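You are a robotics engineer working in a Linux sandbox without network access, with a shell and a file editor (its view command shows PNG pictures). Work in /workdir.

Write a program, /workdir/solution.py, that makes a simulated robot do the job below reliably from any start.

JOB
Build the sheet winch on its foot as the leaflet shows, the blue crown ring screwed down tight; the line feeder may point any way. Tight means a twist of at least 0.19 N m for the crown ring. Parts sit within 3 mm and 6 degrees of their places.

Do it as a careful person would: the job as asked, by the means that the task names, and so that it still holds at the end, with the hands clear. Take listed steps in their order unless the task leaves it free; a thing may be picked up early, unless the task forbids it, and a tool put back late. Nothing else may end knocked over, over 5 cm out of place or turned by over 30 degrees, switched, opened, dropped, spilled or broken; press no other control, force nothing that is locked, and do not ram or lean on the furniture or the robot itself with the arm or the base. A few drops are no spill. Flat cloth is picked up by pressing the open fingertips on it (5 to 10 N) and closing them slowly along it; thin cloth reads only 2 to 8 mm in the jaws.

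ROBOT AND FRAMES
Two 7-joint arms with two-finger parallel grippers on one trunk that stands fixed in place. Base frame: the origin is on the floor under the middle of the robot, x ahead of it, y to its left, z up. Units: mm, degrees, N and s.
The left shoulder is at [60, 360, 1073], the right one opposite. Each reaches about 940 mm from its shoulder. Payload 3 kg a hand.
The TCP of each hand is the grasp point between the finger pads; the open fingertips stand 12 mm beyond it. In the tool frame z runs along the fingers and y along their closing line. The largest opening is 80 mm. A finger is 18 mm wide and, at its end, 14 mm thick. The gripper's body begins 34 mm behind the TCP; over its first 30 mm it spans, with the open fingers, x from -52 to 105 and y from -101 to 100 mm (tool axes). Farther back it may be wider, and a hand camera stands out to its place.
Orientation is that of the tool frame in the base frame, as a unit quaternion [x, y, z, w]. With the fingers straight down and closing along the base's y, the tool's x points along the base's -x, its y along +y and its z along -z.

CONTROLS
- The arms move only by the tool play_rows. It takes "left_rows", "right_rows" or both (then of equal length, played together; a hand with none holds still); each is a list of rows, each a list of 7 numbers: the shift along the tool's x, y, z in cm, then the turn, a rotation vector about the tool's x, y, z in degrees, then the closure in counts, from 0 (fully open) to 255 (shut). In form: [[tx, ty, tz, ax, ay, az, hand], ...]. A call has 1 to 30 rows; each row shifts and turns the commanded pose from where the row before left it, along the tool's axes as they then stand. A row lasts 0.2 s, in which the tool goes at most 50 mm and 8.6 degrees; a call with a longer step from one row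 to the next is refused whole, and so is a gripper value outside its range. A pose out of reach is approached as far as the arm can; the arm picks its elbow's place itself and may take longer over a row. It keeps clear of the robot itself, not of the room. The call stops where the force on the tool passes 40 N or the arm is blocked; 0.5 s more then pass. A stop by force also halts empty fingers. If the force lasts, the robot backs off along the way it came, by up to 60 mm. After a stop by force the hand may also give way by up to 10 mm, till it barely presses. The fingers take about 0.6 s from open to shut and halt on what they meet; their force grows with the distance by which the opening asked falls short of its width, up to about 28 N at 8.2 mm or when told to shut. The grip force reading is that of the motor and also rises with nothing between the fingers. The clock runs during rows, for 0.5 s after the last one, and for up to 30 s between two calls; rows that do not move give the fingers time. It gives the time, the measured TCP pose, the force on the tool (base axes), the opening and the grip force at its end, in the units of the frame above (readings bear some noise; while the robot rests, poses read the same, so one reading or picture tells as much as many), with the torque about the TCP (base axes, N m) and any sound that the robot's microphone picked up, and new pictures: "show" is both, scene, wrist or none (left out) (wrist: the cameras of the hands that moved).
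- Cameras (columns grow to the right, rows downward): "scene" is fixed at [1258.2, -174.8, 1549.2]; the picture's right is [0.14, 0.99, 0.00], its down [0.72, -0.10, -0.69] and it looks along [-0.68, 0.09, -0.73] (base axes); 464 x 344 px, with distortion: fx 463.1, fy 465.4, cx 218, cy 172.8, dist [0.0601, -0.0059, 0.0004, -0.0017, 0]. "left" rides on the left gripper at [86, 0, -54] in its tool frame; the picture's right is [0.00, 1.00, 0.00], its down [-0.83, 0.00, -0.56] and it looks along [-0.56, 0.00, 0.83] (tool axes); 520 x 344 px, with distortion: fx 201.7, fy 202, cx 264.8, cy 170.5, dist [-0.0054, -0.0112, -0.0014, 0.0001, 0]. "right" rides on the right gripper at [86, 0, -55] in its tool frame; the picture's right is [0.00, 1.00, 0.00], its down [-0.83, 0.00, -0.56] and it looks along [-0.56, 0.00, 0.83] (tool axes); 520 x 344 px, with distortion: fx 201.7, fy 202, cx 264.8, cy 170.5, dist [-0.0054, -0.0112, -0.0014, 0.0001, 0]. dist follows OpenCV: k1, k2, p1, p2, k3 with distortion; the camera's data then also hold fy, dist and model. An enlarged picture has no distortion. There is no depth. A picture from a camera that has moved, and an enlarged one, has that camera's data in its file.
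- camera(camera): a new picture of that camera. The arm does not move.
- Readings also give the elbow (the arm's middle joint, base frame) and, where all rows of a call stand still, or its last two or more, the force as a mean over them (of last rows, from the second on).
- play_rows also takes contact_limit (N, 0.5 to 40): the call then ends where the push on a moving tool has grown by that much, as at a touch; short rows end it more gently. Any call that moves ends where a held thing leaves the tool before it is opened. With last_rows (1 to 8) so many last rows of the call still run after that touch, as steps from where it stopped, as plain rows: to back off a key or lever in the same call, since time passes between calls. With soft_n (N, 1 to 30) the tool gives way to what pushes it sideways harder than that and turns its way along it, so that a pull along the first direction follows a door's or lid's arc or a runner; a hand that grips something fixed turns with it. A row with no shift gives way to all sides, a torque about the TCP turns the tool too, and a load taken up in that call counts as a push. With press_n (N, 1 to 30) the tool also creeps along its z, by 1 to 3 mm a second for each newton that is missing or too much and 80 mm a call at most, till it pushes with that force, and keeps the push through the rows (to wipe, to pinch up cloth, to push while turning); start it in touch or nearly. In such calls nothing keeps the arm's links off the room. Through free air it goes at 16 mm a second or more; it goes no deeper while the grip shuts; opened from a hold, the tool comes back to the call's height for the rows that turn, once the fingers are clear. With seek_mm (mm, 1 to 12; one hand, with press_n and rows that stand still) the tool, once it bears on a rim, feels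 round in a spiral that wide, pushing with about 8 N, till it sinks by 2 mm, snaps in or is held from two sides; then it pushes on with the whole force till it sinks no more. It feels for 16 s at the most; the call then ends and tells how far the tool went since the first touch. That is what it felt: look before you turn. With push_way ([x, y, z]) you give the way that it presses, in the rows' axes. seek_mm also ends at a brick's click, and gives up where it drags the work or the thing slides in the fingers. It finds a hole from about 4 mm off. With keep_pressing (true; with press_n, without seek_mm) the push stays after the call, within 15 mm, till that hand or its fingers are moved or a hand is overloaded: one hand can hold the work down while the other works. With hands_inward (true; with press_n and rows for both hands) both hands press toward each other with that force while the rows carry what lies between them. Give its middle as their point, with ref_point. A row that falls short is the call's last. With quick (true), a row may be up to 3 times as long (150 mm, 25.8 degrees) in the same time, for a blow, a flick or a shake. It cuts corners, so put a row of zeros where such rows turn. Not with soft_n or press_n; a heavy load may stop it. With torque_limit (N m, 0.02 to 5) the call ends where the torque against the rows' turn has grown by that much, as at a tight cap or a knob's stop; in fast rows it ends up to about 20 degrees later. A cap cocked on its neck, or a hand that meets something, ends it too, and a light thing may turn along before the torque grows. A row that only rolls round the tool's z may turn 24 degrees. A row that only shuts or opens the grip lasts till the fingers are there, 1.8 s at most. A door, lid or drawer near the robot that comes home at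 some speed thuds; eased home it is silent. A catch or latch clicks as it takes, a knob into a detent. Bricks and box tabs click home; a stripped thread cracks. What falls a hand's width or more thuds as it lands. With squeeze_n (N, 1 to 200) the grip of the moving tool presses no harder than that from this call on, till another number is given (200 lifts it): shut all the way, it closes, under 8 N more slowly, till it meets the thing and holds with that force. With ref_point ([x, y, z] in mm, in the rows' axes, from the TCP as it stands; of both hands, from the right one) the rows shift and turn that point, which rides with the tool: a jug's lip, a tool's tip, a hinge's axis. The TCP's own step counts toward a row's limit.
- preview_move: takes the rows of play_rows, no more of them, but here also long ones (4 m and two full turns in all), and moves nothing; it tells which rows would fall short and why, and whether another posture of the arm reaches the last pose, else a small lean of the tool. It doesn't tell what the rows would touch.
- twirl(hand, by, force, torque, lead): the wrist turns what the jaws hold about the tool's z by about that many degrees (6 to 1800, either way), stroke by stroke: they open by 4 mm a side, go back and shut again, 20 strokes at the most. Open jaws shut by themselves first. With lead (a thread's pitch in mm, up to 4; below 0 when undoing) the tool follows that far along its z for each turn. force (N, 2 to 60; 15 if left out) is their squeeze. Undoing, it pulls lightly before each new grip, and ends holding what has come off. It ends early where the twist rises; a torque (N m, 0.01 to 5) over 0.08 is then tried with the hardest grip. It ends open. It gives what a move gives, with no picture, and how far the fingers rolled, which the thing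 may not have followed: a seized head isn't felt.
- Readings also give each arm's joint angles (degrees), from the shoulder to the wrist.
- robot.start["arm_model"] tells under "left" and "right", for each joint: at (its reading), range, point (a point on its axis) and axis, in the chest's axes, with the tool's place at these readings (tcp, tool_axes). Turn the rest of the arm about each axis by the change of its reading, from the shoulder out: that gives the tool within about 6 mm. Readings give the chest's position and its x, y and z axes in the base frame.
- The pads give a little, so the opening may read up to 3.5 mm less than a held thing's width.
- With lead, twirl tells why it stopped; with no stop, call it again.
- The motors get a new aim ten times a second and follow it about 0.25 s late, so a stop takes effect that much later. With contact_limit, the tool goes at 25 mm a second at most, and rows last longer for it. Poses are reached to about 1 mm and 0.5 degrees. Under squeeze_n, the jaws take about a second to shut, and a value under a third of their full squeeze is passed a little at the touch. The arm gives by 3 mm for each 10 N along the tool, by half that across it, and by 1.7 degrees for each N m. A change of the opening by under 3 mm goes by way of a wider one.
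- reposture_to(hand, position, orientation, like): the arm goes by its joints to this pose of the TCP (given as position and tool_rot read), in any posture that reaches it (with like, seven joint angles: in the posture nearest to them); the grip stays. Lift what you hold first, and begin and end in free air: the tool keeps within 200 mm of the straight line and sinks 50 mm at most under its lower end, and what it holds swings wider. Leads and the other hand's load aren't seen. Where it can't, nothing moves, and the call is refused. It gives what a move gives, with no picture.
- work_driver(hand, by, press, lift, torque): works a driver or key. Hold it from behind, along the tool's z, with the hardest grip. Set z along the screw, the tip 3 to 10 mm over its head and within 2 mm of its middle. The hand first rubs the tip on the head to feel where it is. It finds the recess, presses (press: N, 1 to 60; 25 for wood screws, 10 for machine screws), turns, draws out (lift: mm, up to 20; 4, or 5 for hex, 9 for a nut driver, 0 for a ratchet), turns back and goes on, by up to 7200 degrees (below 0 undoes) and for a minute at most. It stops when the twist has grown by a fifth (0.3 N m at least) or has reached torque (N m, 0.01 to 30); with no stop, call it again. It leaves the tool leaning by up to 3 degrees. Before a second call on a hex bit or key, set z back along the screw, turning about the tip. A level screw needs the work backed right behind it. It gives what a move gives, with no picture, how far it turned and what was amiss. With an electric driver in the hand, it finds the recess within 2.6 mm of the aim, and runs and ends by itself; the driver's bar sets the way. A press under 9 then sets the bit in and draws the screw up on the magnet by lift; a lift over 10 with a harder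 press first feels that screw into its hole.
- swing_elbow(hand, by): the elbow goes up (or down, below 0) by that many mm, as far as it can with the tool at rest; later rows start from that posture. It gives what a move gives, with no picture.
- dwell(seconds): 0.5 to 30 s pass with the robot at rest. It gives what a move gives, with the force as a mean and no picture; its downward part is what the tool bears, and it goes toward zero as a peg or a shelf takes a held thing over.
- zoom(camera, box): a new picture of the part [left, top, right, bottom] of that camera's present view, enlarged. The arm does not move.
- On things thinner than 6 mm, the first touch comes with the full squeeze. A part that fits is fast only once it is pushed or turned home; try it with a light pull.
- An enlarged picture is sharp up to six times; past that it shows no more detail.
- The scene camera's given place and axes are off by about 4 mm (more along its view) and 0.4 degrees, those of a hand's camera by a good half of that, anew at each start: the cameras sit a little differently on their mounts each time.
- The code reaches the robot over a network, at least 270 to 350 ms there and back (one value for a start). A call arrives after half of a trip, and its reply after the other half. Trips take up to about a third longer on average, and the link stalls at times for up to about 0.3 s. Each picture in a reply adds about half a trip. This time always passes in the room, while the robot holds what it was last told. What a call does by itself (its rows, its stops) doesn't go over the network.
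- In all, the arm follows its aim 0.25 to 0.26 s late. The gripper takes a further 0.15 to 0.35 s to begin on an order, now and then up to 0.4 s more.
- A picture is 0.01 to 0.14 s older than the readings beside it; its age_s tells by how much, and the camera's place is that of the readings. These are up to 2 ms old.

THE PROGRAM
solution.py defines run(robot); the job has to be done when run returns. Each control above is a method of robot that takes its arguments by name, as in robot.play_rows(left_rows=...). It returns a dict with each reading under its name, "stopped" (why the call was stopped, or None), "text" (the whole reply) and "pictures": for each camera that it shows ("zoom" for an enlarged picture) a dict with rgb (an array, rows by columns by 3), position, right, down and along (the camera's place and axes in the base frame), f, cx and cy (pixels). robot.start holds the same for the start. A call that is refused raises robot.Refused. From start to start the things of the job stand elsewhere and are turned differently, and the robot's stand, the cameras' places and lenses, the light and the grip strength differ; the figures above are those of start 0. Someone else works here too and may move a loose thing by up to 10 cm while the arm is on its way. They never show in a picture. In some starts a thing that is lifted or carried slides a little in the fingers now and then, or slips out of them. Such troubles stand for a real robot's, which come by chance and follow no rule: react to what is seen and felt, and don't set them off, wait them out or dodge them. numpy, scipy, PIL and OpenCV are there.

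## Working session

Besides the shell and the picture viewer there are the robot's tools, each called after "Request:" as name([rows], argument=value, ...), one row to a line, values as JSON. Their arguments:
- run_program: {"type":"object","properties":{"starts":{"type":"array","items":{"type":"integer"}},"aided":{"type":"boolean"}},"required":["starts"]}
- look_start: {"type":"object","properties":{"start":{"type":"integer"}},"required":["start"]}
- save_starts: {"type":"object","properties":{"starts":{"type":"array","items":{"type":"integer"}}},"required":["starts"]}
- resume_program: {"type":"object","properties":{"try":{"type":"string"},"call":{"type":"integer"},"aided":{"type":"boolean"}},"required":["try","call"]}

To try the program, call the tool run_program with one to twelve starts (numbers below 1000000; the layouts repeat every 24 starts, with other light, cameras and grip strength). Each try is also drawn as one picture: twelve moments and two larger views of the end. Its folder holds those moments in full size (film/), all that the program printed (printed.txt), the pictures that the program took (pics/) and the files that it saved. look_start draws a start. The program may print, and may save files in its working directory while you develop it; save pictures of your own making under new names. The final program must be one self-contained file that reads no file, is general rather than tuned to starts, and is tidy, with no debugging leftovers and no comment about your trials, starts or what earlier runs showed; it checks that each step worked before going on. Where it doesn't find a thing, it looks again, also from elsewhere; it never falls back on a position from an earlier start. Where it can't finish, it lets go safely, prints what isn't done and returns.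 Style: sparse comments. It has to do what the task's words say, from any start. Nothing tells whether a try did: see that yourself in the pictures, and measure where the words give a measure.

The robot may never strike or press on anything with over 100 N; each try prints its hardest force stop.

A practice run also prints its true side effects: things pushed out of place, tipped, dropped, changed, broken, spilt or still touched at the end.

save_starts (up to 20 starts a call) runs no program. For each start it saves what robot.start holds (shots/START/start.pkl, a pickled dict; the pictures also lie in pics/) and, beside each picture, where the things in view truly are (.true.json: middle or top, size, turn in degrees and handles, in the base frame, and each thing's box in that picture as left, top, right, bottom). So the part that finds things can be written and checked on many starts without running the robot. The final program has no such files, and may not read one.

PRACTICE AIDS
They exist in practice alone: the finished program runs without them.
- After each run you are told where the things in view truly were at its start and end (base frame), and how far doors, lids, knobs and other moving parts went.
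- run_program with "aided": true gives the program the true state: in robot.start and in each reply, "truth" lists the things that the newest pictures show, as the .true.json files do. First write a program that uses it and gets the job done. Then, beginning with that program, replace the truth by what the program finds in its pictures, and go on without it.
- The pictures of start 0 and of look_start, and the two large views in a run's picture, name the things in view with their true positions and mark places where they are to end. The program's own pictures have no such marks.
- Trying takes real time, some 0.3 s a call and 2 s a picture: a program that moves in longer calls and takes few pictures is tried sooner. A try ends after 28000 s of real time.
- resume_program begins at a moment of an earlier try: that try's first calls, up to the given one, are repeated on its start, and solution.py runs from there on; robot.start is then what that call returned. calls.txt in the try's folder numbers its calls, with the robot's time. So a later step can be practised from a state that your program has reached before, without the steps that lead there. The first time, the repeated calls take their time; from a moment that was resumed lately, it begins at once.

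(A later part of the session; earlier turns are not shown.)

```bash
cd /workdir && cat dev/build.sh && wc -l dev/p*.py && cat dev/p6_job.py
```

```text
#!/bin/bash
# build.sh [debug]: concatenates the sources into solution.py
cd /workdir; cat dev/p1_base.py dev/p2_shapes.py dev/p3_vision.py dev/p4_arm.py dev/p5_plan.py dev/p6_job.py > solution.py
[ -n "$1" ] && cat dev/debug.py >> solution.py
python -c "import ast;ast.parse(open('solution.py').read())"; wc -l solution.py
   79 dev/p1_base.py
  240 dev/p2_shapes.py
  383 dev/p3_vision.py
  177 dev/p4_arm.py
  254 dev/p5_plan.py
  580 dev/p6_job.py
 1713 total


# ---------------------------------------------------------------- the job

POST = Kind("post", [Tube(0, 13, 0, 148.2)], 13, 149)
POST_TOP, CROWN_HOME, LEAD, TWIST = 148.2, 141, 1.5, 0.3
# Each part with its seat in the foot's frame: the offset from the post and the height of its underside.
STEPS = [(PIN, -37, 12), (PIN, 37, 12), (GEAR, -37, 22), (GEAR, 37, 22), (THRUST, 0, 41), (CAGE, 0, 49),
         (SPACER, 0, 71), (CAGE, 0, 81), (DRUM, 0, 24), (JAW, 0, 104), (FEEDER, 0, 131), (SHAFT, 0, 22),
         (CROWN, 0, 145)]


class Builder:
    def __init__(self, robot):
        self.robot = robot
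        self.arms = [Arm(robot, "right"), Arm(robot, "left")]
        self.active = self.arms[0]
        self.foot = self.bench = None
        self.around, self.loose, self.built, self.tried = [], [], [], []
        self.first_pictures, self.first_things = {}, []
        self.handled = None
        self.tight = False

    def things(self, but=None):
        return [thing for thing in (self.foot, *self.around, *self.loose, *self.built) if thing and thing is not but]

    def inset(self, place):
        """How far a place lies within the part of the bench that the things first stood on."""
        if self.bench is None:
            return 320 - norm((place - self.foot.place)[:2])
        return cv2.pointPolygonTest(self.bench, tuple(place[:2]), True)

    def other(self, arm):
        return self.arms[arm is self.arms[0]]

    # -------- moving

    def park(self, arm):
        pose = tool_pose([360, -350 * arm.sign, 1290], [0, 0, 0])
        if norm(arm.aim[:3, 3] - pose[:3, 3]) > 10:
            self.travel(arm, pose)

    def use(self, arm):
        self.park(self.other(arm))
        self.active = arm

    def travel(self, arm, goal):
        """Up, across and down, as high as the hand and its load need."""
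        balls = hand_balls(round(max(arm.opening, 80 * (1 - arm.closure / 255))))
        if arm.held:
            balls = np.vstack([balls, np.pad(arm.held.rim(), ((0, 0), (0, 1)))])
        ways = []
        for height in range(900, 1250, 25):
            corners = raised(np.array([arm.aim, goal]), height)
            joints, room = arm.solve(corners)
            path = np.linspace(joints[0] + arm.joints - arm.solve(arm.aim[None])[0][0], joints[1], 50)
            centres = apply(arm.forward(path)[0], balls[:, :3])
            gap = min(gaps(centres, balls[:, 3], self.things(), 25).min(), centres[..., 2].min() - TABLE - 70,
                      link_gaps(arm, path, self.things(), 35).min() - 10)
            ways.append((gap - 100 * (room.min() < 0), corners, joints[1]))
            if ways[-1][0] >= 25:
                break
        _, corners, joints = max(ways, key=lambda way: way[0])
        arm.go(corners[0])
        arm.swing(corners[1], joints)
        near = gaps(apply(np.linspace(corners[1], goal, 8), balls[:, :3]), balls[:, 3], self.things(), 9).min() < 7
        arm.go(goal, **({"contact_limit": 10} if near else {}))

    def face(self, arm, tool):
        """Goes to a place to look from, and takes the fingers out of the picture."""
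        self.travel(arm, tool)
        if arm.closure:
            arm.fingers(80)

    def view(self, arm, thing, bearing, slope=30, distance=260, margin=20):
        """A picture of a thing from about this bearing (the hand's yaw) and slope from the vertical, or None."""
        angles = grid(circling(24), [0], np.arange(-20, 56, 8))
        tools = tool_pose(np.zeros(3), angles)
        cameras, things = tools @ CAMERA, self.things(thing)
        tools = raised(shifted(tools, thing.centre - distance * cameras[:, :3, 2] - cameras[:, :3, 3]), 925)
        costs = np.abs((angles[:, 0] - bearing + 180) % 360 - 180) / 15 + np.abs(180 - slant(cameras) - slope) / 4
        costs += reach_costs(arm, tools, things) + np.where(hand_gaps(tools, 80, things, 30) > 20, 0, np.inf)
        best = np.argsort(costs)[:25]
        costs = costs[best] + [25 * hidden(thing.face() + UP, (tool @ CAMERA)[:3, 3], things).mean() for tool in tools[best]]
        if not np.isfinite(costs.min()):
            return None
        self.face(arm, tools[best[costs.argmin()]])
        return arm.look(thing.rim(), margin)

    # -------- finding

    def missing(self):
        """The kind of each part whose place is not known."""
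        needed, known = [step[0] for step in STEPS], [thing.kind for thing in self.loose + self.built]
        return [kind for kind in PARTS for _ in range(needed.count(kind) - known.count(kind))]

    def look_over(self, shift):
        pictures = {}
        for arm in (self.active, self.other(self.active)):
            self.use(arm)
            for x, yaw, tilt in ((450, 0, 22), (610, 180 * arm.sign, 22), (780, 180 * arm.sign, 32)):
                tool = tool_pose(np.zeros(3), [yaw, 0, tilt])
                eye = (x + shift[0], -arm.sign * (140 + shift[1]), 1170)
                self.face(arm, shifted(tool, eye - (tool @ CAMERA)[:3, 3]))
                for left, top in product((65, 255), (0, 112)):
                    pictures[eye, left, top] = arm.picture([left, top, left + 200, top + 132])
        return pictures

    def survey(self):
        """Looks over the whole bench with both hand cameras, and from other places while something is missing."""
        self.loose = [thing for thing in self.loose if thing is not self.handled]
        if self.handled and self.handled.kind in set(self.missing()) - {SHAFT}:
            self.loose += self.study(self.handled, 0.35)
        for shift in ((0, 0), (25, 70), (-25, -70)):
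            taken = self.look_over(shift)
            pictures = list(taken.values())
            if not (all(arm.foot for arm in self.arms) or self.find_foot(pictures)):
                continue
            overhead = Overhead(pictures, self.foot.place, 540)
            self.around, self.loose = ([thing for thing in group if self.in_place(thing, pictures)]
                                       for group in (self.around, self.loose))
            if not self.find_surroundings(overhead):
                continue
            if SHAFT in self.missing():
                self.find_shaft(pictures)
            if taken.keys() == self.first_pictures.keys():
                self.find_moved([picture.news(self.first_pictures[key]) for key, picture in taken.items()])
            for kind in dict.fromkeys(self.missing()):
                self.find_upright(overhead, kind, 0.35 if kind is PIN and not any(shift) else 0.28)
            if not self.first_pictures:
                self.first_pictures, self.first_things = taken, self.things()
                rims = np.vstack([thing.rim() for thing in self.things()])
                self.bench = cv2.convexHull(rims[rims[:, 2] < TABLE + 5, :2].astype(np.float32))
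            if not self.missing():
                return
        if not self.first_pictures:
            raise Lost("the foot, the leaflet or the parts block is not in sight")

    def in_place(self, thing, pictures):
        others = self.things(thing)
        seen = refine(thing, pictures, [0.7, 0.7, 0, 0, 0, 0], others, rounds=5)
        return seen.match > 0.28 and off_colour(seen, pictures, others) < 0.15

    def find_foot(self, pictures):
        """Finds the foot, and measures it closely with each hand camera, which it also serves to calibrate."""
        found = Overhead(pictures, (650, 0), 520).find(FOOT, standing(np.arange(0, 180, 3)), 4, [])
        if not found:
            return False
        self.foot = found[0]
        for arm in (self.active, self.other(self.active)):
            self.use(arm)
            views, fingers = [], []
            for bearing, slope, opening in ((0, 38, 80), (70, 30, 50), (130, 22, 24), (195, 5, 80)):
                views += filter(None, [self.view(arm, self.foot, bearing * arm.sign, slope, 380, 0)])
                if opening < 80:
                    arm.fingers(opening)
                    fingers.append(arm.look(apply(arm.pose, Pads(opening).lines[:, :3]), 8, 6))
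            foot = calibrate(arm, self.foot, views, fingers)
            if foot.match < 0.35:
                return False
            arm.foot = foot
        self.foot = self.active.foot
        return True

    def fixture(self, kind):
        return next((thing for thing in self.around if thing.kind is kind), None)

    def find_surroundings(self, overhead):
        def facing(guess):
            to_foot, to_robot = apply(inverse(guess.pose), np.array([self.foot.place, [0, 0, TABLE]]))[:, 1]
            return -400 < to_foot < -100 and to_robot < 0

        yaw = rotation_vector(self.foot.pose[:3, :3])[2]
        for kind, yaws, plausible in ((LEAFLET, yaw + grid([0, 180], np.arange(-12, 13, 1.5)).sum(1), facing),
                                      (BLOCK, circling(120), bool),
                                      (PUMP, [0], lambda guess: norm(guess.place - self.foot.place) > 300)):
            if not self.fixture(kind):
                found = overhead.find(kind, standing(yaws), 8, self.things(), plausible)
                self.around += found[:1] or [thing for thing in self.first_things if thing.kind is kind]
        return self.fixture(LEAFLET) and self.fixture(BLOCK)

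    def find_shaft(self, pictures):
        """Looks for the shaft in its hole in the parts block."""
        guess = Thing(SHAFT, self.fixture(BLOCK).pose @ frame([10, 0, 4]))
        seen = refine(guess, pictures, [1, 1, 0, 0, 0, 0], self.things(), rounds=6)
        if seen.match < 0.36:
            views = self.views(guess)
            seen = refine(guess, views, [1.5, 1.5, 0, 0, 0, 0], self.things())
        self.loose += [seen] * (seen.match > 0.3)

    def find_upright(self, overhead, kind, match):
        """Adds the parts of a kind that lie as they were laid out. All that is not plain to see gets a close look."""
        count = self.missing().count(kind) * (kind is not SHAFT)
        if not count:
            return
        guesses = overhead.find(kind, RING_RESTS if kind is FEEDER else standing(), count + 3 + 6 * (kind is PIN), self.things(),
                                lambda guess: self.inset(guess.place) > -130)[:count + 3]
        sure = [guess for guess in guesses[:count] if guess.match > 0.36 and kind is not FEEDER and not self.first_pictures]
        self.loose += sure
        studied = []
        for guess in guesses:
            if len(sure) + sum(part.match > 0.42 for part in studied) < count and not clashes(guess, sure + studied):
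                studied += self.study(guess, match)
        self.loose += sorted(studied, key=lambda part: -part.match)[:count - len(sure)]

    def find_moved(self, news):
        """Looks for missing parts, however they lie, where the bench has changed since it was first seen."""
        steps = np.arange(-450, 451, 6)
        spots = grid(steps, steps, [12, 42, 70, 98, 126, 154]) + self.foot.place
        low = spots[:, 2] < TABLE + 20
        near = np.min([thing.distance(spots, 20) for thing in self.things() if thing.kind is not LEAFLET], axis=0) < 20
        spots = spots[low | near]
        spots = spots[[self.inset(spot) > -130 for spot in spots]]
        for _ in range(6):
            if not self.missing():
                return
            news = [picture.without([thing for thing in self.things() if thing not in self.first_things]) for picture in news]
            merits = newness(spots, news)
            spot = spots[np.argmax(merits * np.where(spots[:, 2] < TABLE + 20, 1, 0.7))]
            if merits.max() < 0.04:
                return
            spots = spots[norm(spots - spot) > 35]
            views = self.views(Thing(SPOT, frame(spot)), 15 + max(np.hypot(kind.radius, kind.height / 2) for kind in self.missing()))
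            fits = filter(None, (hunt(kind, spot, views, news, self.things()) for kind in set(self.missing())))
            self.loose += sorted(fits, key=lambda fit: fit.match)[-1:]

    def views(self, thing, margin=30):
        """Close views from three sides."""
        arm = min(self.arms, key=lambda arm: norm(arm.shoulder - thing.place) - 100 * (arm is self.active))
        self.use(arm)
        return list(filter(None, (self.view(arm, thing, bearing * arm.sign, 28, 260, margin) for bearing in (20, 110, 200))))

    def study(self, guess, match=0.27):
        """Measures a part's whole pose from close by. Returns a list that holds it, or is empty if it is not there."""
        views, others = self.views(guess), self.things()
        seen = (fit_feeder if guess.kind is FEEDER else fit_round)(guess, views, others)
        return [seen] if seen.match > match and off_colour(seen, views, others) < 0.15 else []

    # -------- handling

    def take(self, part, pick):
        arm, grip, others = pick.arm, pick.grip, self.things(part)
        self.use(arm)
        self.tried.append(pick)
        self.handled = part
        posed, tool = Thing(part.kind, pick.pose), pick.tool
        way = unit(UP - tool[2, 1] * tool[:3, 1])
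        depth = np.clip((posed.rim() @ way).max() - tool[:3, 3] @ way + 14, 10, 45)
        arm.fingers(grip.opening)
        self.travel(arm, shifted(tool, (depth + 22) * way))
        picture = arm.look(posed.rim())
        # A single view of a shiny rod on its side tells less than the three that it was found in.
        shift = 0.3 if part.kind in RODS and part.lying else 2
        spread = [2, 2, 0.7, 1.5, 1.5, 1.5] if part.kind is FEEDER else [shift, shift, 0, 0, 0, shift * yaw_spread(posed) / 6]
        seen = refine(posed, [picture], spread, others)
        if seen.match - off_colour(seen, [picture], others) < 0.2:
            raise Trouble(f"the {part.kind.name} is not where it was")
        tool = seen.pose @ grip.tool
        for gap in (depth + 4, 5, 0):
            if arm.creep(shifted(tool, gap * way), 6) and (gap or norm((arm.pose - tool)[:3, 3]) > 2.5):
                raise Trouble(f"the fingers met something on their way to the {part.kind.name}")
        arm.expect(arm.fingers(0))
        if abs(arm.opening + 1 - grip.width) > 3:
            arm.fingers(grip.opening)
            raise Trouble(f"the fingers missed the {part.kind.name}")
        self.loose.remove(part)
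        held = inverse(arm.pose) @ seen.pose
        arm.held = Thing(part.kind, shifted(held, [0, inverse(grip.tool)[1, 3] - held[1, 3], 0]))
        arm.expect(arm.move(shifted(arm.aim, 30 * way), 8))

    def look_in_hand(self, arm):
        """Measures how the part sits between the fingers. Returns how far its edges have moved."""
< truncated lines 286-296 >
...               key=lambda fit: fit.match)
        if slid.match > seen.match + (0.07 if len(pitches) == 1 else 0.12):
            seen = slid
        if seen.match < 0.15:
            return np.inf
        arm.held = Thing(seen.kind, inverse(picture.tool) @ seen.pose)
        return norm(apply(seen.pose @ inverse(before.pose), before.rim()) - before.rim()).max()

    def hover(self, arm, goal):
        """Brings the held part over its goal. Returns the pose that it is to get, and the height at which to let go."""
        for _ in range(3):
            costs, (drop,) = goal.costs(arm, arm.held.kind, [arm.grip()], self.things(), 1.5 if goal.entry else 5)
            if np.isinf(costs).all():
                raise Trouble(f"the {arm.held.kind.name} cannot reach its place as it is held")
            pose = goal.poses[costs.argmin()]
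            over = shifted(pose @ arm.grip().tool, (goal.entry + 18) * UP)
            if norm((over - arm.pose)[:3, 3]) > 15 or np.abs(over - arm.pose)[:3, :3].max() > 0.15:
                self.travel(arm, over)
            if self.look_in_hand(arm) < 4:
                return pose, drop
        raise Trouble(f"the {arm.held.kind.name} is not as it was between the fingers")

    def release(self, arm):
        arm.held = None
        arm.expect(arm.fingers(arm.opening + 10))
        arm.go(shifted(arm.aim, 40 * UP))

    def lower(self, arm, pose, entry, drop):
        """Lowers the held part along its guide; if it catches, lifts it again and returns False."""
        tool, aim = pose @ arm.grip().tool, drop or -5

        def height():
            return (arm.pose @ arm.held.pose)[2, 3] - pose[2, 3]

        stopped = (arm.creep(shifted(tool, (entry + 9) * UP), 6) or arm.creep(shifted(tool, (entry + 3) * UP), 6)
                   or arm.creep(shifted(tool, aim * UP), 8))
        if stopped and arm.opening > 5 and max(entry - 4, drop + 3) < height() < entry + 4:
            arm.play([arm.aim] * 3, press_n=5 if drop else 9, seek_mm=4, push_way=(-UP @ arm.pose[:3, :3]).tolist())
            if drop + 2 < height() < entry - 3:
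                arm.creep(shifted(arm.pose, (aim - height()) * UP), 8)
        if arm.opening < 5:
            raise Trouble(f"the {arm.held.kind.name} slipped out")
        if height() < drop + np.clip(entry / 2, 2.5, 4.5):
            return True
        arm.expect(arm.move(shifted(arm.pose, (entry + 18 - height()) * UP), 8))
        return False

    def insert(self, arm, goal):
        for _ in range(3):
            pose, drop = self.hover(arm, goal)
            if self.lower(arm, pose, goal.entry, drop):
                self.release(arm)
                return pose
        raise Trouble(f"the {arm.held.kind.name} does not go into its place")

    def set_down(self, arm, pose):
        """Lowers the held part over this pose until it touches, and lets go."""
        tool = pose @ arm.grip().tool
        if not arm.creep(shifted(tool, 6 * UP), 4):
            arm.creep(shifted(tool, -6 * UP), 3)
        self.release(arm)

    def free_spots(self, rests, part):
        """These poses of a part, moved to roomy spots of bare bench that both arms reach well."""
        spots = apply(self.foot.pose, grid(np.arange(-300, 301, 10), np.arange(-300, 301, 10), [0]))
        room = np.min([[self.inset(spot) + 10 for spot in spots],
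                       *(thing.distance(spots + 5 * UP, 130) for thing in self.things(part))], axis=0)
        room -= norm(Thing(part.kind, rests[0]).rim()[:, :2]).max()
        merit = np.where(room > 5, np.minimum(room, 40) - 0.08 * norm(spots[:, :2] - [500, 0]), -np.inf)
        poses = []
        while len(poses) < 4 * len(rests) and np.isfinite(merit.max()):
            spot = spots[merit.argmax()]
            merit[norm(spots - spot) < 70] = -np.inf
            poses.extend(shifted(rests, spot * [1, 1, 0]))
        return np.array(poses)

    def routes(self, part, goal_for, instead_of=None, cramped=False):
        things = self.things(instead_of or part)
        options = [pick for arm in self.arms for pick in picks(arm, part, things, self.tried, cramped)]
        return routes(options, part.kind, goal_for, things)

    def routes_aside(self, part, rests, instead_of=None, cramped=False):
        goal = Goal(self.free_spots(rests, instead_of or part))
        return self.routes(part, lambda arm: goal, instead_of, cramped) if len(goal.poses) else []

    def plan_aside(self, part, wanted):
        """A pick and a pose on bare bench for a part. A `wanted` one goes where it can be taken onward, if it can."""
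        ways = rests_aside(part.kind)
        for cramped in (False, True):
            fallback = None
            for index, rests in enumerate(ways):
                for _, pick, pose in self.routes_aside(part, rests, None, cramped)[:24:3]:
                    moved = Thing(part.kind, pose)
                    if (not wanted or self.routes(moved, self.seat, part)
                            or any(self.routes_aside(moved, handier, part) for handier in ways[:index])):
                        return pick, pose
                    fallback = fallback or (pick, pose)
            if fallback:
                return fallback
        return None

    def set_aside(self, part, wanted=False):
        """Moves a part to bare bench. Returns whether there was a way."""
        plan = self.plan_aside(part, wanted)
        if not plan:
            return False
        pick, pose = plan
        self.take(part, pick)
        centre = frame(Thing(part.kind, pose).centre)
        pose, _ = self.hover(pick.arm, Goal(centre @ turn("z", np.array([0.0, -10, 10])) @ inverse(centre) @ pose))
        self.set_down(pick.arm, pose)
        seen = self.study(Thing(part.kind, pose))
        if not seen:
            raise Trouble(f"the {part.kind.name} is not where it was set down")
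        self.loose += seen
        return True

    # -------- building

    def seat(self, arm):
        """The goal of the next part, as this arm sees the foot."""
        kind, x, z = STEPS[len(self.built)]
        poses = arm.foot.pose @ frame([x, 0, z]) @ (FINE_SPINS if x else SPINS)
        return Goal(poses, {PIN: 22, GEAR: 39}.get(kind, POST_TOP) - z, None if x else Thing(POST, arm.foot.pose))

    def seated(self, part, but=None, match=0.26):
        """Looks whether a part sits in this pose, from other sides too if it does not seem so."""
        arm, others = self.active, self.things(but)
        bearing = arm.angles(arm.aim)[0]
        for side in (0, 100, -100):
            views = list(filter(None, [self.view(arm, part, bearing + side, 45, 220)]))
            seen = refine(part, views, [0.25, 0.25, 2, 0, 0, 3 * (part.kind is FEEDER)], others, part.pose)
            if seen.match > match and abs(seen.place[2] - part.place[2]) < 2.5 and off_colour(seen, views, others) < 0.2:
                return True
        return False

    def advance(self):
        """Fits the next part, or else moves what stands in the way of that."""
        kind = STEPS[len(self.built)][0]
        parts = [thing for thing in self.loose if thing.kind is kind]
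        if not parts:
            for feeder in self.loose:
                if feeder.kind is FEEDER and not self.tried and self.set_aside(feeder):
                    break
            raise Lost(f"the {kind.name} is not in sight")
        on_foot = [thing for thing in self.loose if self.foot.distance(thing.rim() * [1, 1, 0] + (TABLE + 6) * UP, 1).min() < -3]
        parts = [part for part in parts if part in on_foot] or parts
        seat = self.seat(self.active).poses[0]
        for part in parts:
            if norm(part.place - seat[:3, 3]) < 2.5 and slant(part.pose) < 6:
                self.loose.remove(part)
                return self.count_in(part)
        for thing in self.loose:
            on_part = any(covers(thing, part) and not covers(part, thing) for part in parts)
            if thing not in parts and (on_part or thing in on_foot):
                return self.make_way(thing, wanted=False)
        plans = ([(*route, part) for part in parts for route in self.routes(part, self.seat)[:1]]
                 or [(*route, part) for part in parts for route in self.routes(part, self.seat, cramped=True)[:1]])
        if not plans:
            return self.make_way(parts[0], wanted=True)
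        _, pick, _, part = min(plans, key=lambda plan: plan[0])
        self.take(part, pick)
        part = Thing(kind, self.insert(pick.arm, self.seat(pick.arm)))
        if not self.seated(part):
            raise Trouble(f"the {kind.name} does not sit in its place")
        self.count_in(part)

    def count_in(self, part):
        self.built.append(part)
        self.tried.clear()

    def make_way(self, part, wanted):
        """Lays a part where it is handier, or else moves a neighbour that hems it in, or else pushes it clear."""
        if self.set_aside(part, wanted):
            return
        gaps_to = {thing: thing.distance(part.rim(), 99).min() for thing in self.loose if thing.kind is not SHAFT}
        near = [thing for thing in sorted(gaps_to, key=gaps_to.get) if thing is not part and gaps_to[thing] < 80]
        rest = [thing for thing in self.things(part) if thing not in near]
        if any(picks(arm, part, rest, [], True) for arm in self.arms) and any(map(self.set_aside, near)):
            return
        self.handled = part
        self.shove(part)
        raise Trouble(f"no grip suits the {part.kind.name}")

    def shove(self, part):
        """Pushes a part with the fingertips: to where it can be taken, or else toward the robot and away from the post."""
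        def cost(way):
            end = (part.centre + way[2])[:2]
            repeats = sum(norm((way[0].tool - earlier.tool)[:3, 3]) < 12 for earlier in self.tried)
            return way[0].cost + 60 * repeats + 0.5 * norm(end - [450, 0]) - min(norm(end - self.foot.place[:2]), 170)

        def frees(way):
            moved = Thing(part.kind, shifted(part.pose, way[2]))
            return any(picks(arm, moved, things, [], False) for arm in self.arms)

        things = self.things(part)
        ways = sorted((way for arm in self.arms for way in shoves(arm, part, things)
                       if self.inset(part.centre + way[2]) > min(self.inset(part.centre), 0)), key=cost)
        if not ways:
            return
        pick, shift, _ = next(filter(frees, ways[:20]), ways[0])
        arm = pick.arm
        self.tried.append(pick)
        self.use(arm)
        arm.fingers(0)
        self.travel(arm, shifted(pick.tool, 40 * UP))
        self.loose.remove(part)
        if not arm.creep(shifted(pick.tool, 4 * UP), 6):
            arm.creep(pick.tool, 4)
            arm.creep(shifted(arm.pose, shift), 8)
        arm.go(shifted(arm.aim, 40 * UP))

    def twirl(self, height, **options):
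        """Turns the crown ring, which sits at this height on the post. Returns the robot's reply."""
        grip = GRIPS[CROWN][1]
        seats = {arm: arm.foot.pose @ frame(height * UP) @ SPINS for arm in self.arms}
        costs = {arm: stand_costs(arm, seats[arm], [grip], self.things(self.built[-1])) for arm in self.arms}
        arm = min(self.arms, key=lambda arm: costs[arm].min() - 5 * (arm is self.active))
        tool = seats[arm][costs[arm].argmin()] @ grip.tool
        self.use(arm)
        arm.fingers(grip.opening + 6)
        self.travel(arm, shifted(tool, 35 * UP))
        for gap in (20, 5, 0):
            arm.expect(arm.creep(shifted(tool, gap * UP), 6))
        reply = arm.read(self.robot.twirl(hand=arm.side, lead=LEAD * np.sign(options["by"]), **options))
        arm.aim = arm.pose
        arm.fingers(72)
        arm.go(shifted(arm.aim, 40 * UP))
        return reply

    def tighten(self):
        """Runs the crown ring down lightly, sees that it is home, and then tightens it."""
        home = Thing(CROWN, self.active.foot.pose @ frame(CROWN_HOME * UP))
        self.twirl(STEPS[-1][2] - 1, by=1400)
        if not self.seated(home, self.built[-1]):
            self.twirl(CROWN_HOME + 2, by=-1200)
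            raise Trouble("the crown ring does not run down its thread")
        for _ in range(4):
            reply = self.twirl(CROWN_HOME, by=360, torque=TWIST)
            if "torque asked for" in (reply["stopped"] or "") and abs(reply["fingers rolled"]) < 10:
                self.tight = True
                return
        raise Trouble("the crown ring does not get tight")

    def free_hand(self):
        """Sets down what the hand still holds, on bare bench or else where it came from."""
        arm = self.active
        arm.aim = arm.pose
        arm.play([arm.aim] * 3)
        if arm.held and arm.opening > 5:
            part = Thing(arm.held.kind, arm.pose @ arm.held.pose)
            as_held = shifted(part.pose, np.r_[-part.centre[:2], TABLE - part.rim()[:, 2].min()])
            pose = self.tried[-1].pose
            for rests in (*rests_aside(part.kind), turn("z", circling(18)) @ as_held):
                poses = self.free_spots(rests, part)
                costs = stand_costs(arm, poses, [arm.grip()], self.things()) if len(poses) else np.array(np.inf)
                if np.isfinite(costs.min()):
                    pose = poses[costs.argmin()]
                    break
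            self.travel(arm, shifted(pose @ arm.grip().tool, 30 * UP))
            self.look_in_hand(arm)
            self.set_down(arm, pose)
        arm.held = None

    def recover(self):
        """Frees the hand, sees whether the part has got into its seat after all, and looks over the bench."""
        self.free_hand()
        if len(self.built) < len(STEPS):
            kind = STEPS[len(self.built)][0]
            if self.tried and kind is not FEEDER and norm((self.active.pose[:3, 3] - self.foot.place)[:2]) < 200:
                part = Thing(kind, self.seat(self.active).poses[0])
                if self.seated(part, match=0.4):
                    self.count_in(part)
            self.survey()

    def run(self):
        trouble, tries = Trouble("nothing has been seen yet"), 0
        while not self.tight and tries < 10:
            count = len(self.built)
            try:
                if trouble:
                    self.recover()
                trouble = self.advance() if len(self.built) < len(STEPS) else self.tighten()
            except (Trouble, self.robot.Refused) as error:
                trouble = error
            tries = 0 if len(self.built) > count else tries + (4 if isinstance(trouble, Lost) else 1)
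        for last in (self.free_hand, *(partial(self.park, arm) for arm in self.arms)):
            try:
                last()
            except (Trouble, self.robot.Refused) as error:
                print("While clearing the hands:", error)
        if not self.tight:
            left = [kind.name for kind, _, _ in STEPS[len(self.built):]]
            print(f"Not done: {', '.join(left + ['tightening the crown ring'])}. Last trouble: {trouble}")


def run(robot):
    Builder(robot).run()
```

```bash
cd /workdir && cat dev/p1_base.py dev/p2_shapes.py
```

```text
"""Builds the sheet winch on its foot, in the leaflet's order, and screws the crown ring tight."""
from copy import copy
from dataclasses import dataclass, field
from functools import lru_cache, partial
from itertools import islice, product

import cv2
import numpy as np
from scipy.spatial.transform import Rotation

DOWN = np.diag([-1.0, 1.0, -1.0])
UP = np.array([0.0, 0.0, 1.0])


class Trouble(Exception):
    """A step did not work."""


class Lost(Trouble):
    """A thing cannot be found."""


# ---------------------------------------------------------------- frames

def frame(position=(0, 0, 0), axes=np.eye(3)):
    position, axes = np.asarray(position, float), np.asarray(axes, float)
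    out = np.zeros(np.broadcast_shapes(position.shape[:-1], axes.shape[:-2]) + (4, 4))
    out[..., :3, :3], out[..., :3, 3], out[..., 3, 3] = axes, position, 1
    return out


def spin(vector):
    """Rotation matrices of rotation vectors in degrees."""
    vector = np.asarray(vector, float)
    return Rotation.from_rotvec(vector.reshape(-1, 3), degrees=True).as_matrix().reshape(vector.shape + (3,))


def turn(axis, degrees):
    return frame(axes=spin(np.multiply.outer(degrees, np.eye(3)["xyz".index(axis)])))


def rotation_vector(axes):
    return Rotation.from_matrix(axes).as_rotvec(degrees=True)


def inverse(pose):
    return np.linalg.inv(pose)


def apply(pose, points):
    return points @ np.swapaxes(pose[..., :3, :3], -1, -2) + pose[..., None, :3, 3]


def shifted(pose, by):
    return frame(by) @ pose


def norm(vectors):
    return np.linalg.norm(vectors, axis=-1)


def unit(vectors):
    return vectors / np.maximum(norm(vectors), 1e-9)[..., None]


def grid(*axes):
    return np.stack(np.meshgrid(*axes, indexing="ij"), -1).reshape(-1, len(axes)).astype(float)


def tool_pose(position, angles):
    """Angles: yaw about the vertical, lean of the closing line, tilt about it (camera side up)."""
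    angles = np.asarray(angles, float)
    axes = Rotation.from_euler("ZXY", angles.reshape(-1, 3) * [-1, 1, 1], degrees=True).as_matrix()
    return frame(position, DOWN @ axes.reshape(angles.shape + (3,)))


def slant(pose):
    """Angle of a frame's z axis from the vertical."""
    return np.degrees(np.arccos(np.clip(pose[..., 2, 2], -1, 1)))


# ---------------------------------------------------------------- shapes

def beyond(*gaps):
    """Signed distance from a solid, given the gaps to its pairs of faces."""
    return np.sqrt(sum(np.maximum(gap, 0) ** 2 for gap in gaps)) + np.minimum(np.maximum.reduce(gaps), 0)


def circle(radius, z, x=0, y=0, count=25):
    angles = np.linspace(0, 2 * np.pi, count)
    return np.c_[x + radius * np.cos(angles), y + radius * np.sin(angles), np.full(count, z)]


def strokes(line, weight):
    """Rows of middle, direction and weight for the pieces of a polyline."""
    return np.c_[(line[1:] + line[:-1]) / 2, unit(np.diff(line, axis=0)), np.full(len(line) - 1, weight)]


def straight(start, end, weight):
    return strokes(np.linspace(start, end, int(np.clip(norm(end - start) / 3, 3, 24))), weight)


@dataclass
class Tube:
    inner: float
    outer: float
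    low: float
    high: float
    x: float = 0
    y: float = 0

    def distance(self, points):
        radius = np.hypot(points[..., 0] - self.x, points[..., 1] - self.y)
        across = np.maximum(radius - self.outer, self.inner - radius) if self.inner else radius - self.outer
        return beyond(across, np.maximum(self.low - points[..., 2], points[..., 2] - self.high))

    def edges(self, eye):
        near, far = (self.high, self.low) if eye[2] > self.low else (self.low, self.high)
        centre, out = np.array([self.x, self.y, 0]), []
        for radius in filter(None, (self.inner, self.outer)):
            count = int(np.clip(2.4 * radius, 25, 65))
            out += [strokes(circle(radius, near, self.x, self.y, count), 1),
                    strokes(circle(radius, far, self.x, self.y, count), FAINT)]
        way = (eye - centre)[:2]
        if norm(way) > self.outer:
            for angle in np.arctan2(way[1], way[0]) + np.arccos(self.outer / norm(way)) * np.array([-1, 1]):
                side = centre + self.outer * np.array([np.cos(angle), np.sin(angle), 0])
                out.append(straight(side + near * UP, side + far * UP, FAINT))
        return np.vstack(out)

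    def gleams(self, eye):
        """Lines of light and shade along a shiny rod."""
        angles = np.arctan2(eye[1], eye[0]) + np.arcsin(np.linspace(-0.75, 0.75, 7))
        sides = self.outer * np.c_[np.cos(angles), np.sin(angles), 0 * angles]
        return np.vstack([straight(side + (self.low + 1) * UP, side + (self.high - 1) * UP, 0.6) for side in sides])


class Box:
    def __init__(self, xs, ys, zs, pose=np.eye(4)):
        spans = np.array([xs, ys, zs], float)
        self.half = np.ptp(spans, axis=1) / 2
        self.pose = pose @ frame(spans.mean(1))
        self.seen_from = {}

    def distance(self, points):
        return beyond(*np.moveaxis(np.abs((points - self.pose[:3, 3]) @ self.pose[:3, :3]) - self.half, -1, 0))

    def edges(self, eye):
        up = np.sign((eye - self.pose[:3, 3]) @ self.pose[:3, 2] + self.half[2])
        if up not in self.seen_from:
            signs = grid([-1, 1], [-1, 1], [-1, 1])
            corners = apply(self.pose, signs * self.half)
            self.seen_from[up] = np.vstack([
                straight(corners[i], corners[j], 1 if signs[i, 2] == signs[j, 2] == up else FAINT)
                for i in range(8) for j in range(i) if np.sum(signs[i] != signs[j]) == 1])
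        return self.seen_from[up]

    def balls(self, radius):
        """Rows of centre and radius for balls that fill the box."""
        spans = [np.linspace(-h, h, int(np.ceil(1.3 * h / radius)) + 1) for h in np.maximum(self.half - radius, 0)]
        centres = apply(self.pose, grid(*spans))
        return np.c_[centres, np.full(len(centres), radius)]


@dataclass(eq=False)
class Kind:
    """A shape, with z up from its underside.

    `colours` bounds the log ratios red/green, blue/green and own/surrounding brightness at the points `face`.
    `bulk` holds solids that are in the way but show no sure edges; `holes` are cut out of it all.
    """
    name: str
    solids: list
    radius: float = 0
    height: float = 0
    face: np.ndarray = None
    colours: list = None
    bulk: list = field(default_factory=list)
    holes: list = field(default_factory=list)

    def distance(self, points):
        outside = np.minimum.reduce([solid.distance(points) for solid in self.solids + self.bulk])
        return np.maximum.reduce([outside, *(-hole.distance(points) for hole in self.holes)])

    def edges(self, eye):
        return np.vstack([solid.edges(eye) for solid in self.solids])


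@dataclass(eq=False)
class Thing:
    kind: Kind
    pose: np.ndarray
    match: float = 0

    @property
    def place(self):
        return self.pose[:3, 3]

    @property
    def lying(self):
        return abs(self.pose[2, 2]) < 0.6

    @property
    def centre(self):
        rim = self.rim()
        return (rim.max(0) + rim.min(0)) / 2

    def rim(self):
        """Points on all its edges."""
        return apply(self.pose, self.edges(self.place + 9000 * UP)[:, :3])

    def edges(self, eye, held=False):
        """Rows of middle, direction and weight, in its own frame."""
        eye = apply(inverse(self.pose), eye[None])[0]
        edges = self.kind.edges(eye)
        if self.lying and self.kind in PARTS or held and self.kind is PIN:
            edges[:, 6] = 1
        if self.lying and self.kind in RODS and not held:
            edges[np.abs(edges[:, 5]) > 0.9, 6] = 2.7
            edges = np.vstack([edges, self.kind.solids[0].gleams(eye)])
        return edges

    def face(self):
        """Points where it shows its colour."""
        if self.lying and self.kind in PARTS and self.kind is not FEEDER:
            axis = np.outer(np.linspace(0.15, 0.85, 12), self.kind.height * UP)
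            return apply(self.pose, axis) + 0.6 * self.kind.radius * UP
        return apply(self.pose, self.kind.face)

    def distance(self, points, limit):
        """Signed distance of points, cut off at `limit`."""
        local = (points - self.place) @ self.pose[:3, :3]
        near = np.maximum(np.abs(local[..., 0]), np.abs(local[..., 1])) < self.kind.radius + limit
        near &= local[..., 2] < self.kind.height + limit
        out = np.full(near.shape, limit, float)
        if near.any():
            out[near] = np.minimum(self.kind.distance(local[near]), out[near])
        return out


class Pads:
    """The edges of the finger pads that the hand's camera sees."""
    ENDS = np.array([[9, 1, 9, 9, 13, 9], [9, 9.3, -5, 9, 9.3, 8], [9, 14.1, -5, 9, 14.1, 8], [9, 1, -6, 9, 9, -6],
                     [-9, 1, -6, -9, 8, -6], [-8, 0, -6, 8, 0, -6], [-8, 8.2, -6, 8, 8.2, -6], [9, 0, -6, 9, 0, 1]])

    def __init__(self, opening):
        ends = self.ENDS.reshape(-1, 2, 3) + [0, opening / 2, 0]
        self.lines = np.vstack([strokes(np.linspace(*pair, 9) * [1, sign, 1], 1) for pair in ends for sign in (-1, 1)])

    def edges(self, eye):
        return self.lines


def finger_boxes(opening):
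    """Boxes of the fingers in the tool frame, each with the radius of its corners."""
    return [(Box((-width, width), sign * (opening / 2 + np.array([0, thickness])), span), radius) for sign in (-1, 1)
            for width, thickness, span, radius in ((9, 14, (-5, 12), 3), (10, 20, (-15, -3), 5), (11, 26, (-36, -13), 7))]


BODY_BOXES = [(Box((-19, 19), (-101, 101), (-105, -34)), 13), (Box((-26, 26), (-86, 86), (-108, -80)), 14),
              (Box((-32, 32), (-44, 44), (-108, -72)), 18), (Box((-52, -19), (-17, 17), (-82, -45)), 8),
              (Box((79, 103), (-12, 12), (-80, -52)), 6), (Box((30, 80), (-6, 6), (-100, -70)), 6),
              (Box((-46, 46), (-46, 46), (-200, -106)), 30), (Box((-36, 36), (-92, 92), (-165, -104)), 16)]
TABLE = 725.0
FAINT = 0.3
GREY, ANY, ORANGE = [(-0.13, 0.12), (-0.14, 0.13)], [(-9, 9)], [(0.05, 0.55), (-1.1, -0.25)]
PIN = Kind("gear pin", [Tube(0, 5, 1.1, 26.3)], 5, 27, circle(2, 27), [(-0.08, 0.08), (-0.07, 0.1)] + ANY)
GEAR = Kind("gear", [Tube(5.4, 18.8, 0, 14.3), Tube(5.4, 6.3, 0, 14.3)], 19, 14, circle(11, 14), ORANGE + ANY)
THRUST = Kind("thrust ring", [Tube(13.4, 25, 0, 8)], 25, 8, circle(19, 8), GREY + [(0.15, 9)])
CAGE = Kind("roller cage", [Tube(14, 19.2, 0, 22)], 20, 22, circle(16.5, 22), GREY + [(-9, 0.1)])
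SPACER = Kind("bearing spacer", [Tube(13.5, 18.5, 0, 10)], 18.5, 10, circle(16, 10), [(0.5, 9)] + ANY + ANY)
DRUM = Kind("drum", [Tube(0, 62, 0, 27), Tube(20.3, 28.1, 44, 80)], 63, 80, circle(24, 80), GREY + ANY,
            [Tube(0, 50, 20, 35), Tube(0, 38, 20, 42)])
JAW = Kind("tailing jaw", [Tube(13.6, 38, 0, 18), Tube(13.6, 21.7, 18, 26.7)], 38, 27, circle(30, 18), GREY + [(-9, 0)])
FEEDER = Kind("line feeder", [Tube(13.5, 21, 0, 8), Box((20, 46.8), (-6.2, 6.2), (3, 8)),
                              Box((41.5, 46.8), (-6.2, 6.2), (-22, 3))], 47, 8, circle(17, 8), [(-0.15, 0.2), (-0.25, 0.13)] + ANY)
FEEDER_RING = Kind("feeder ring", FEEDER.solids[:1], 21, 8, FEEDER.face, FEEDER.colours)
SHAFT = Kind("drive shaft", [Tube(0, 7, 0, 126), Tube(0, 10.2, 126, 140)], 10.5, 140, circle(8.5, 140), GREY + ANY)
CROWN = Kind("crown ring", [Tube(13.5, 23.1, 0, 18)], 24, 18, circle(18, 18), [(-9, -0.2), (0.1, 9)] + ANY)
PARTS = (DRUM, JAW, CROWN, SPACER, THRUST, GEAR, FEEDER, CAGE, SHAFT, PIN)
RODS = (PIN, SHAFT)
REVERSIBLE = (CROWN, SPACER, THRUST, GEAR, CAGE, PIN)
FOOT = Kind("foot", [Box((-94.5, 94.5), (-84.4, 84.4), (0, 10.5)), Tube(0, 61.7, 11.5, 22), Tube(0, 13, 41, 147),
                     Tube(8.1, 11.9, 147, 148.2), *[Tube(0, 6.2, 21.9, 22, x) for x in (-37, 37)]],
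            95, 148, circle(52, 22), ORANGE + ANY,
            [Box((-93, 93), (-83, 83), (0, 12)), Tube(0, 16, 22, 41), *[Tube(0, 9, 0, 18, x, y) for x, y in grid([-81, 81], [-70, 70])]],
            [Tube(0, 6.5, 12, 30, x) for x in (-37, 37)])
BLOCK = Kind("parts block", [Box((-110, 110), (-28, 28), (0, 19)), Tube(0, 20.8, 19, 40.5, 70.5), Tube(0, 11, 40.5, 46.5, 70.5),
                             *[Tube(0, 5.6, 18.9, 19, x) for x in (-85, -40)]], 110, 47, circle(20, 19, -15), ORANGE + ANY,
             holes=[Tube(0, 6.5, 4, 30, x) for x in (-85, -40)])
PUMP = Kind("pump housing", [Tube(0, 61.5, 0, 5), Tube(0, 34, 5, 21), Tube(7.7, 10.5, 21, 55.5)], 85, 56, circle(42, 5), GREY + ANY,
            [Tube(70, 84, 0, 22)])
SPOT = Kind("changed spot", [Tube(0, 20, -6, 6)], 20, 6, circle(8, 0))
LEAN = frame([0, -2, 1]) @ turn("x", 60.6)
LEAFLET = Kind("leaflet", [Box((-210, 210), (0, 300), (-3, 0), LEAN)], 900, 1500, apply(LEAN, grid(np.arange(-195, 200, 15), [20, 45], [0])),
               [(-0.05, 0.15), (-0.3, 0)] + ANY,
               [Box((-210, 800), (0, 300), (-100, -2), LEAN), Box((-900, 900), (240, 500), (0, 1500))])
# Heights of the bench, the foot's plate, the parts block and the foot's flange.
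LEVELS = np.array([0, 12, 19, 22])


def overturn(kind):
    return frame(kind.height * UP) @ turn("x", 180.0)


def side_pitch(kind):
    return 88.5 if kind is SHAFT else 90


def standing(yaws=(0,)):
    return frame(TABLE * UP) @ turn("z", np.array(yaws, float))


def laid(kind, pitch, yaws, lifts=(0,), spun=0):
    """Poses of a part that is spun about its axis, pitched and yawed, over the origin and `lifts` above the bench."""
    pose = turn("y", float(pitch)) @ turn("z", float(spun))
    rim = np.vstack([Thing(kind, pose).rim(), apply(pose, np.outer([0, kind.height], UP))])
    pose = shifted(pose, -np.r_[(rim.max(0) + rim.min(0))[:2] / 2, rim[:, 2].min()])
    return np.array([frame((TABLE + lift) * UP) @ turn("z", yaw) @ pose for yaw, lift in grid(yaws, lifts)])
```

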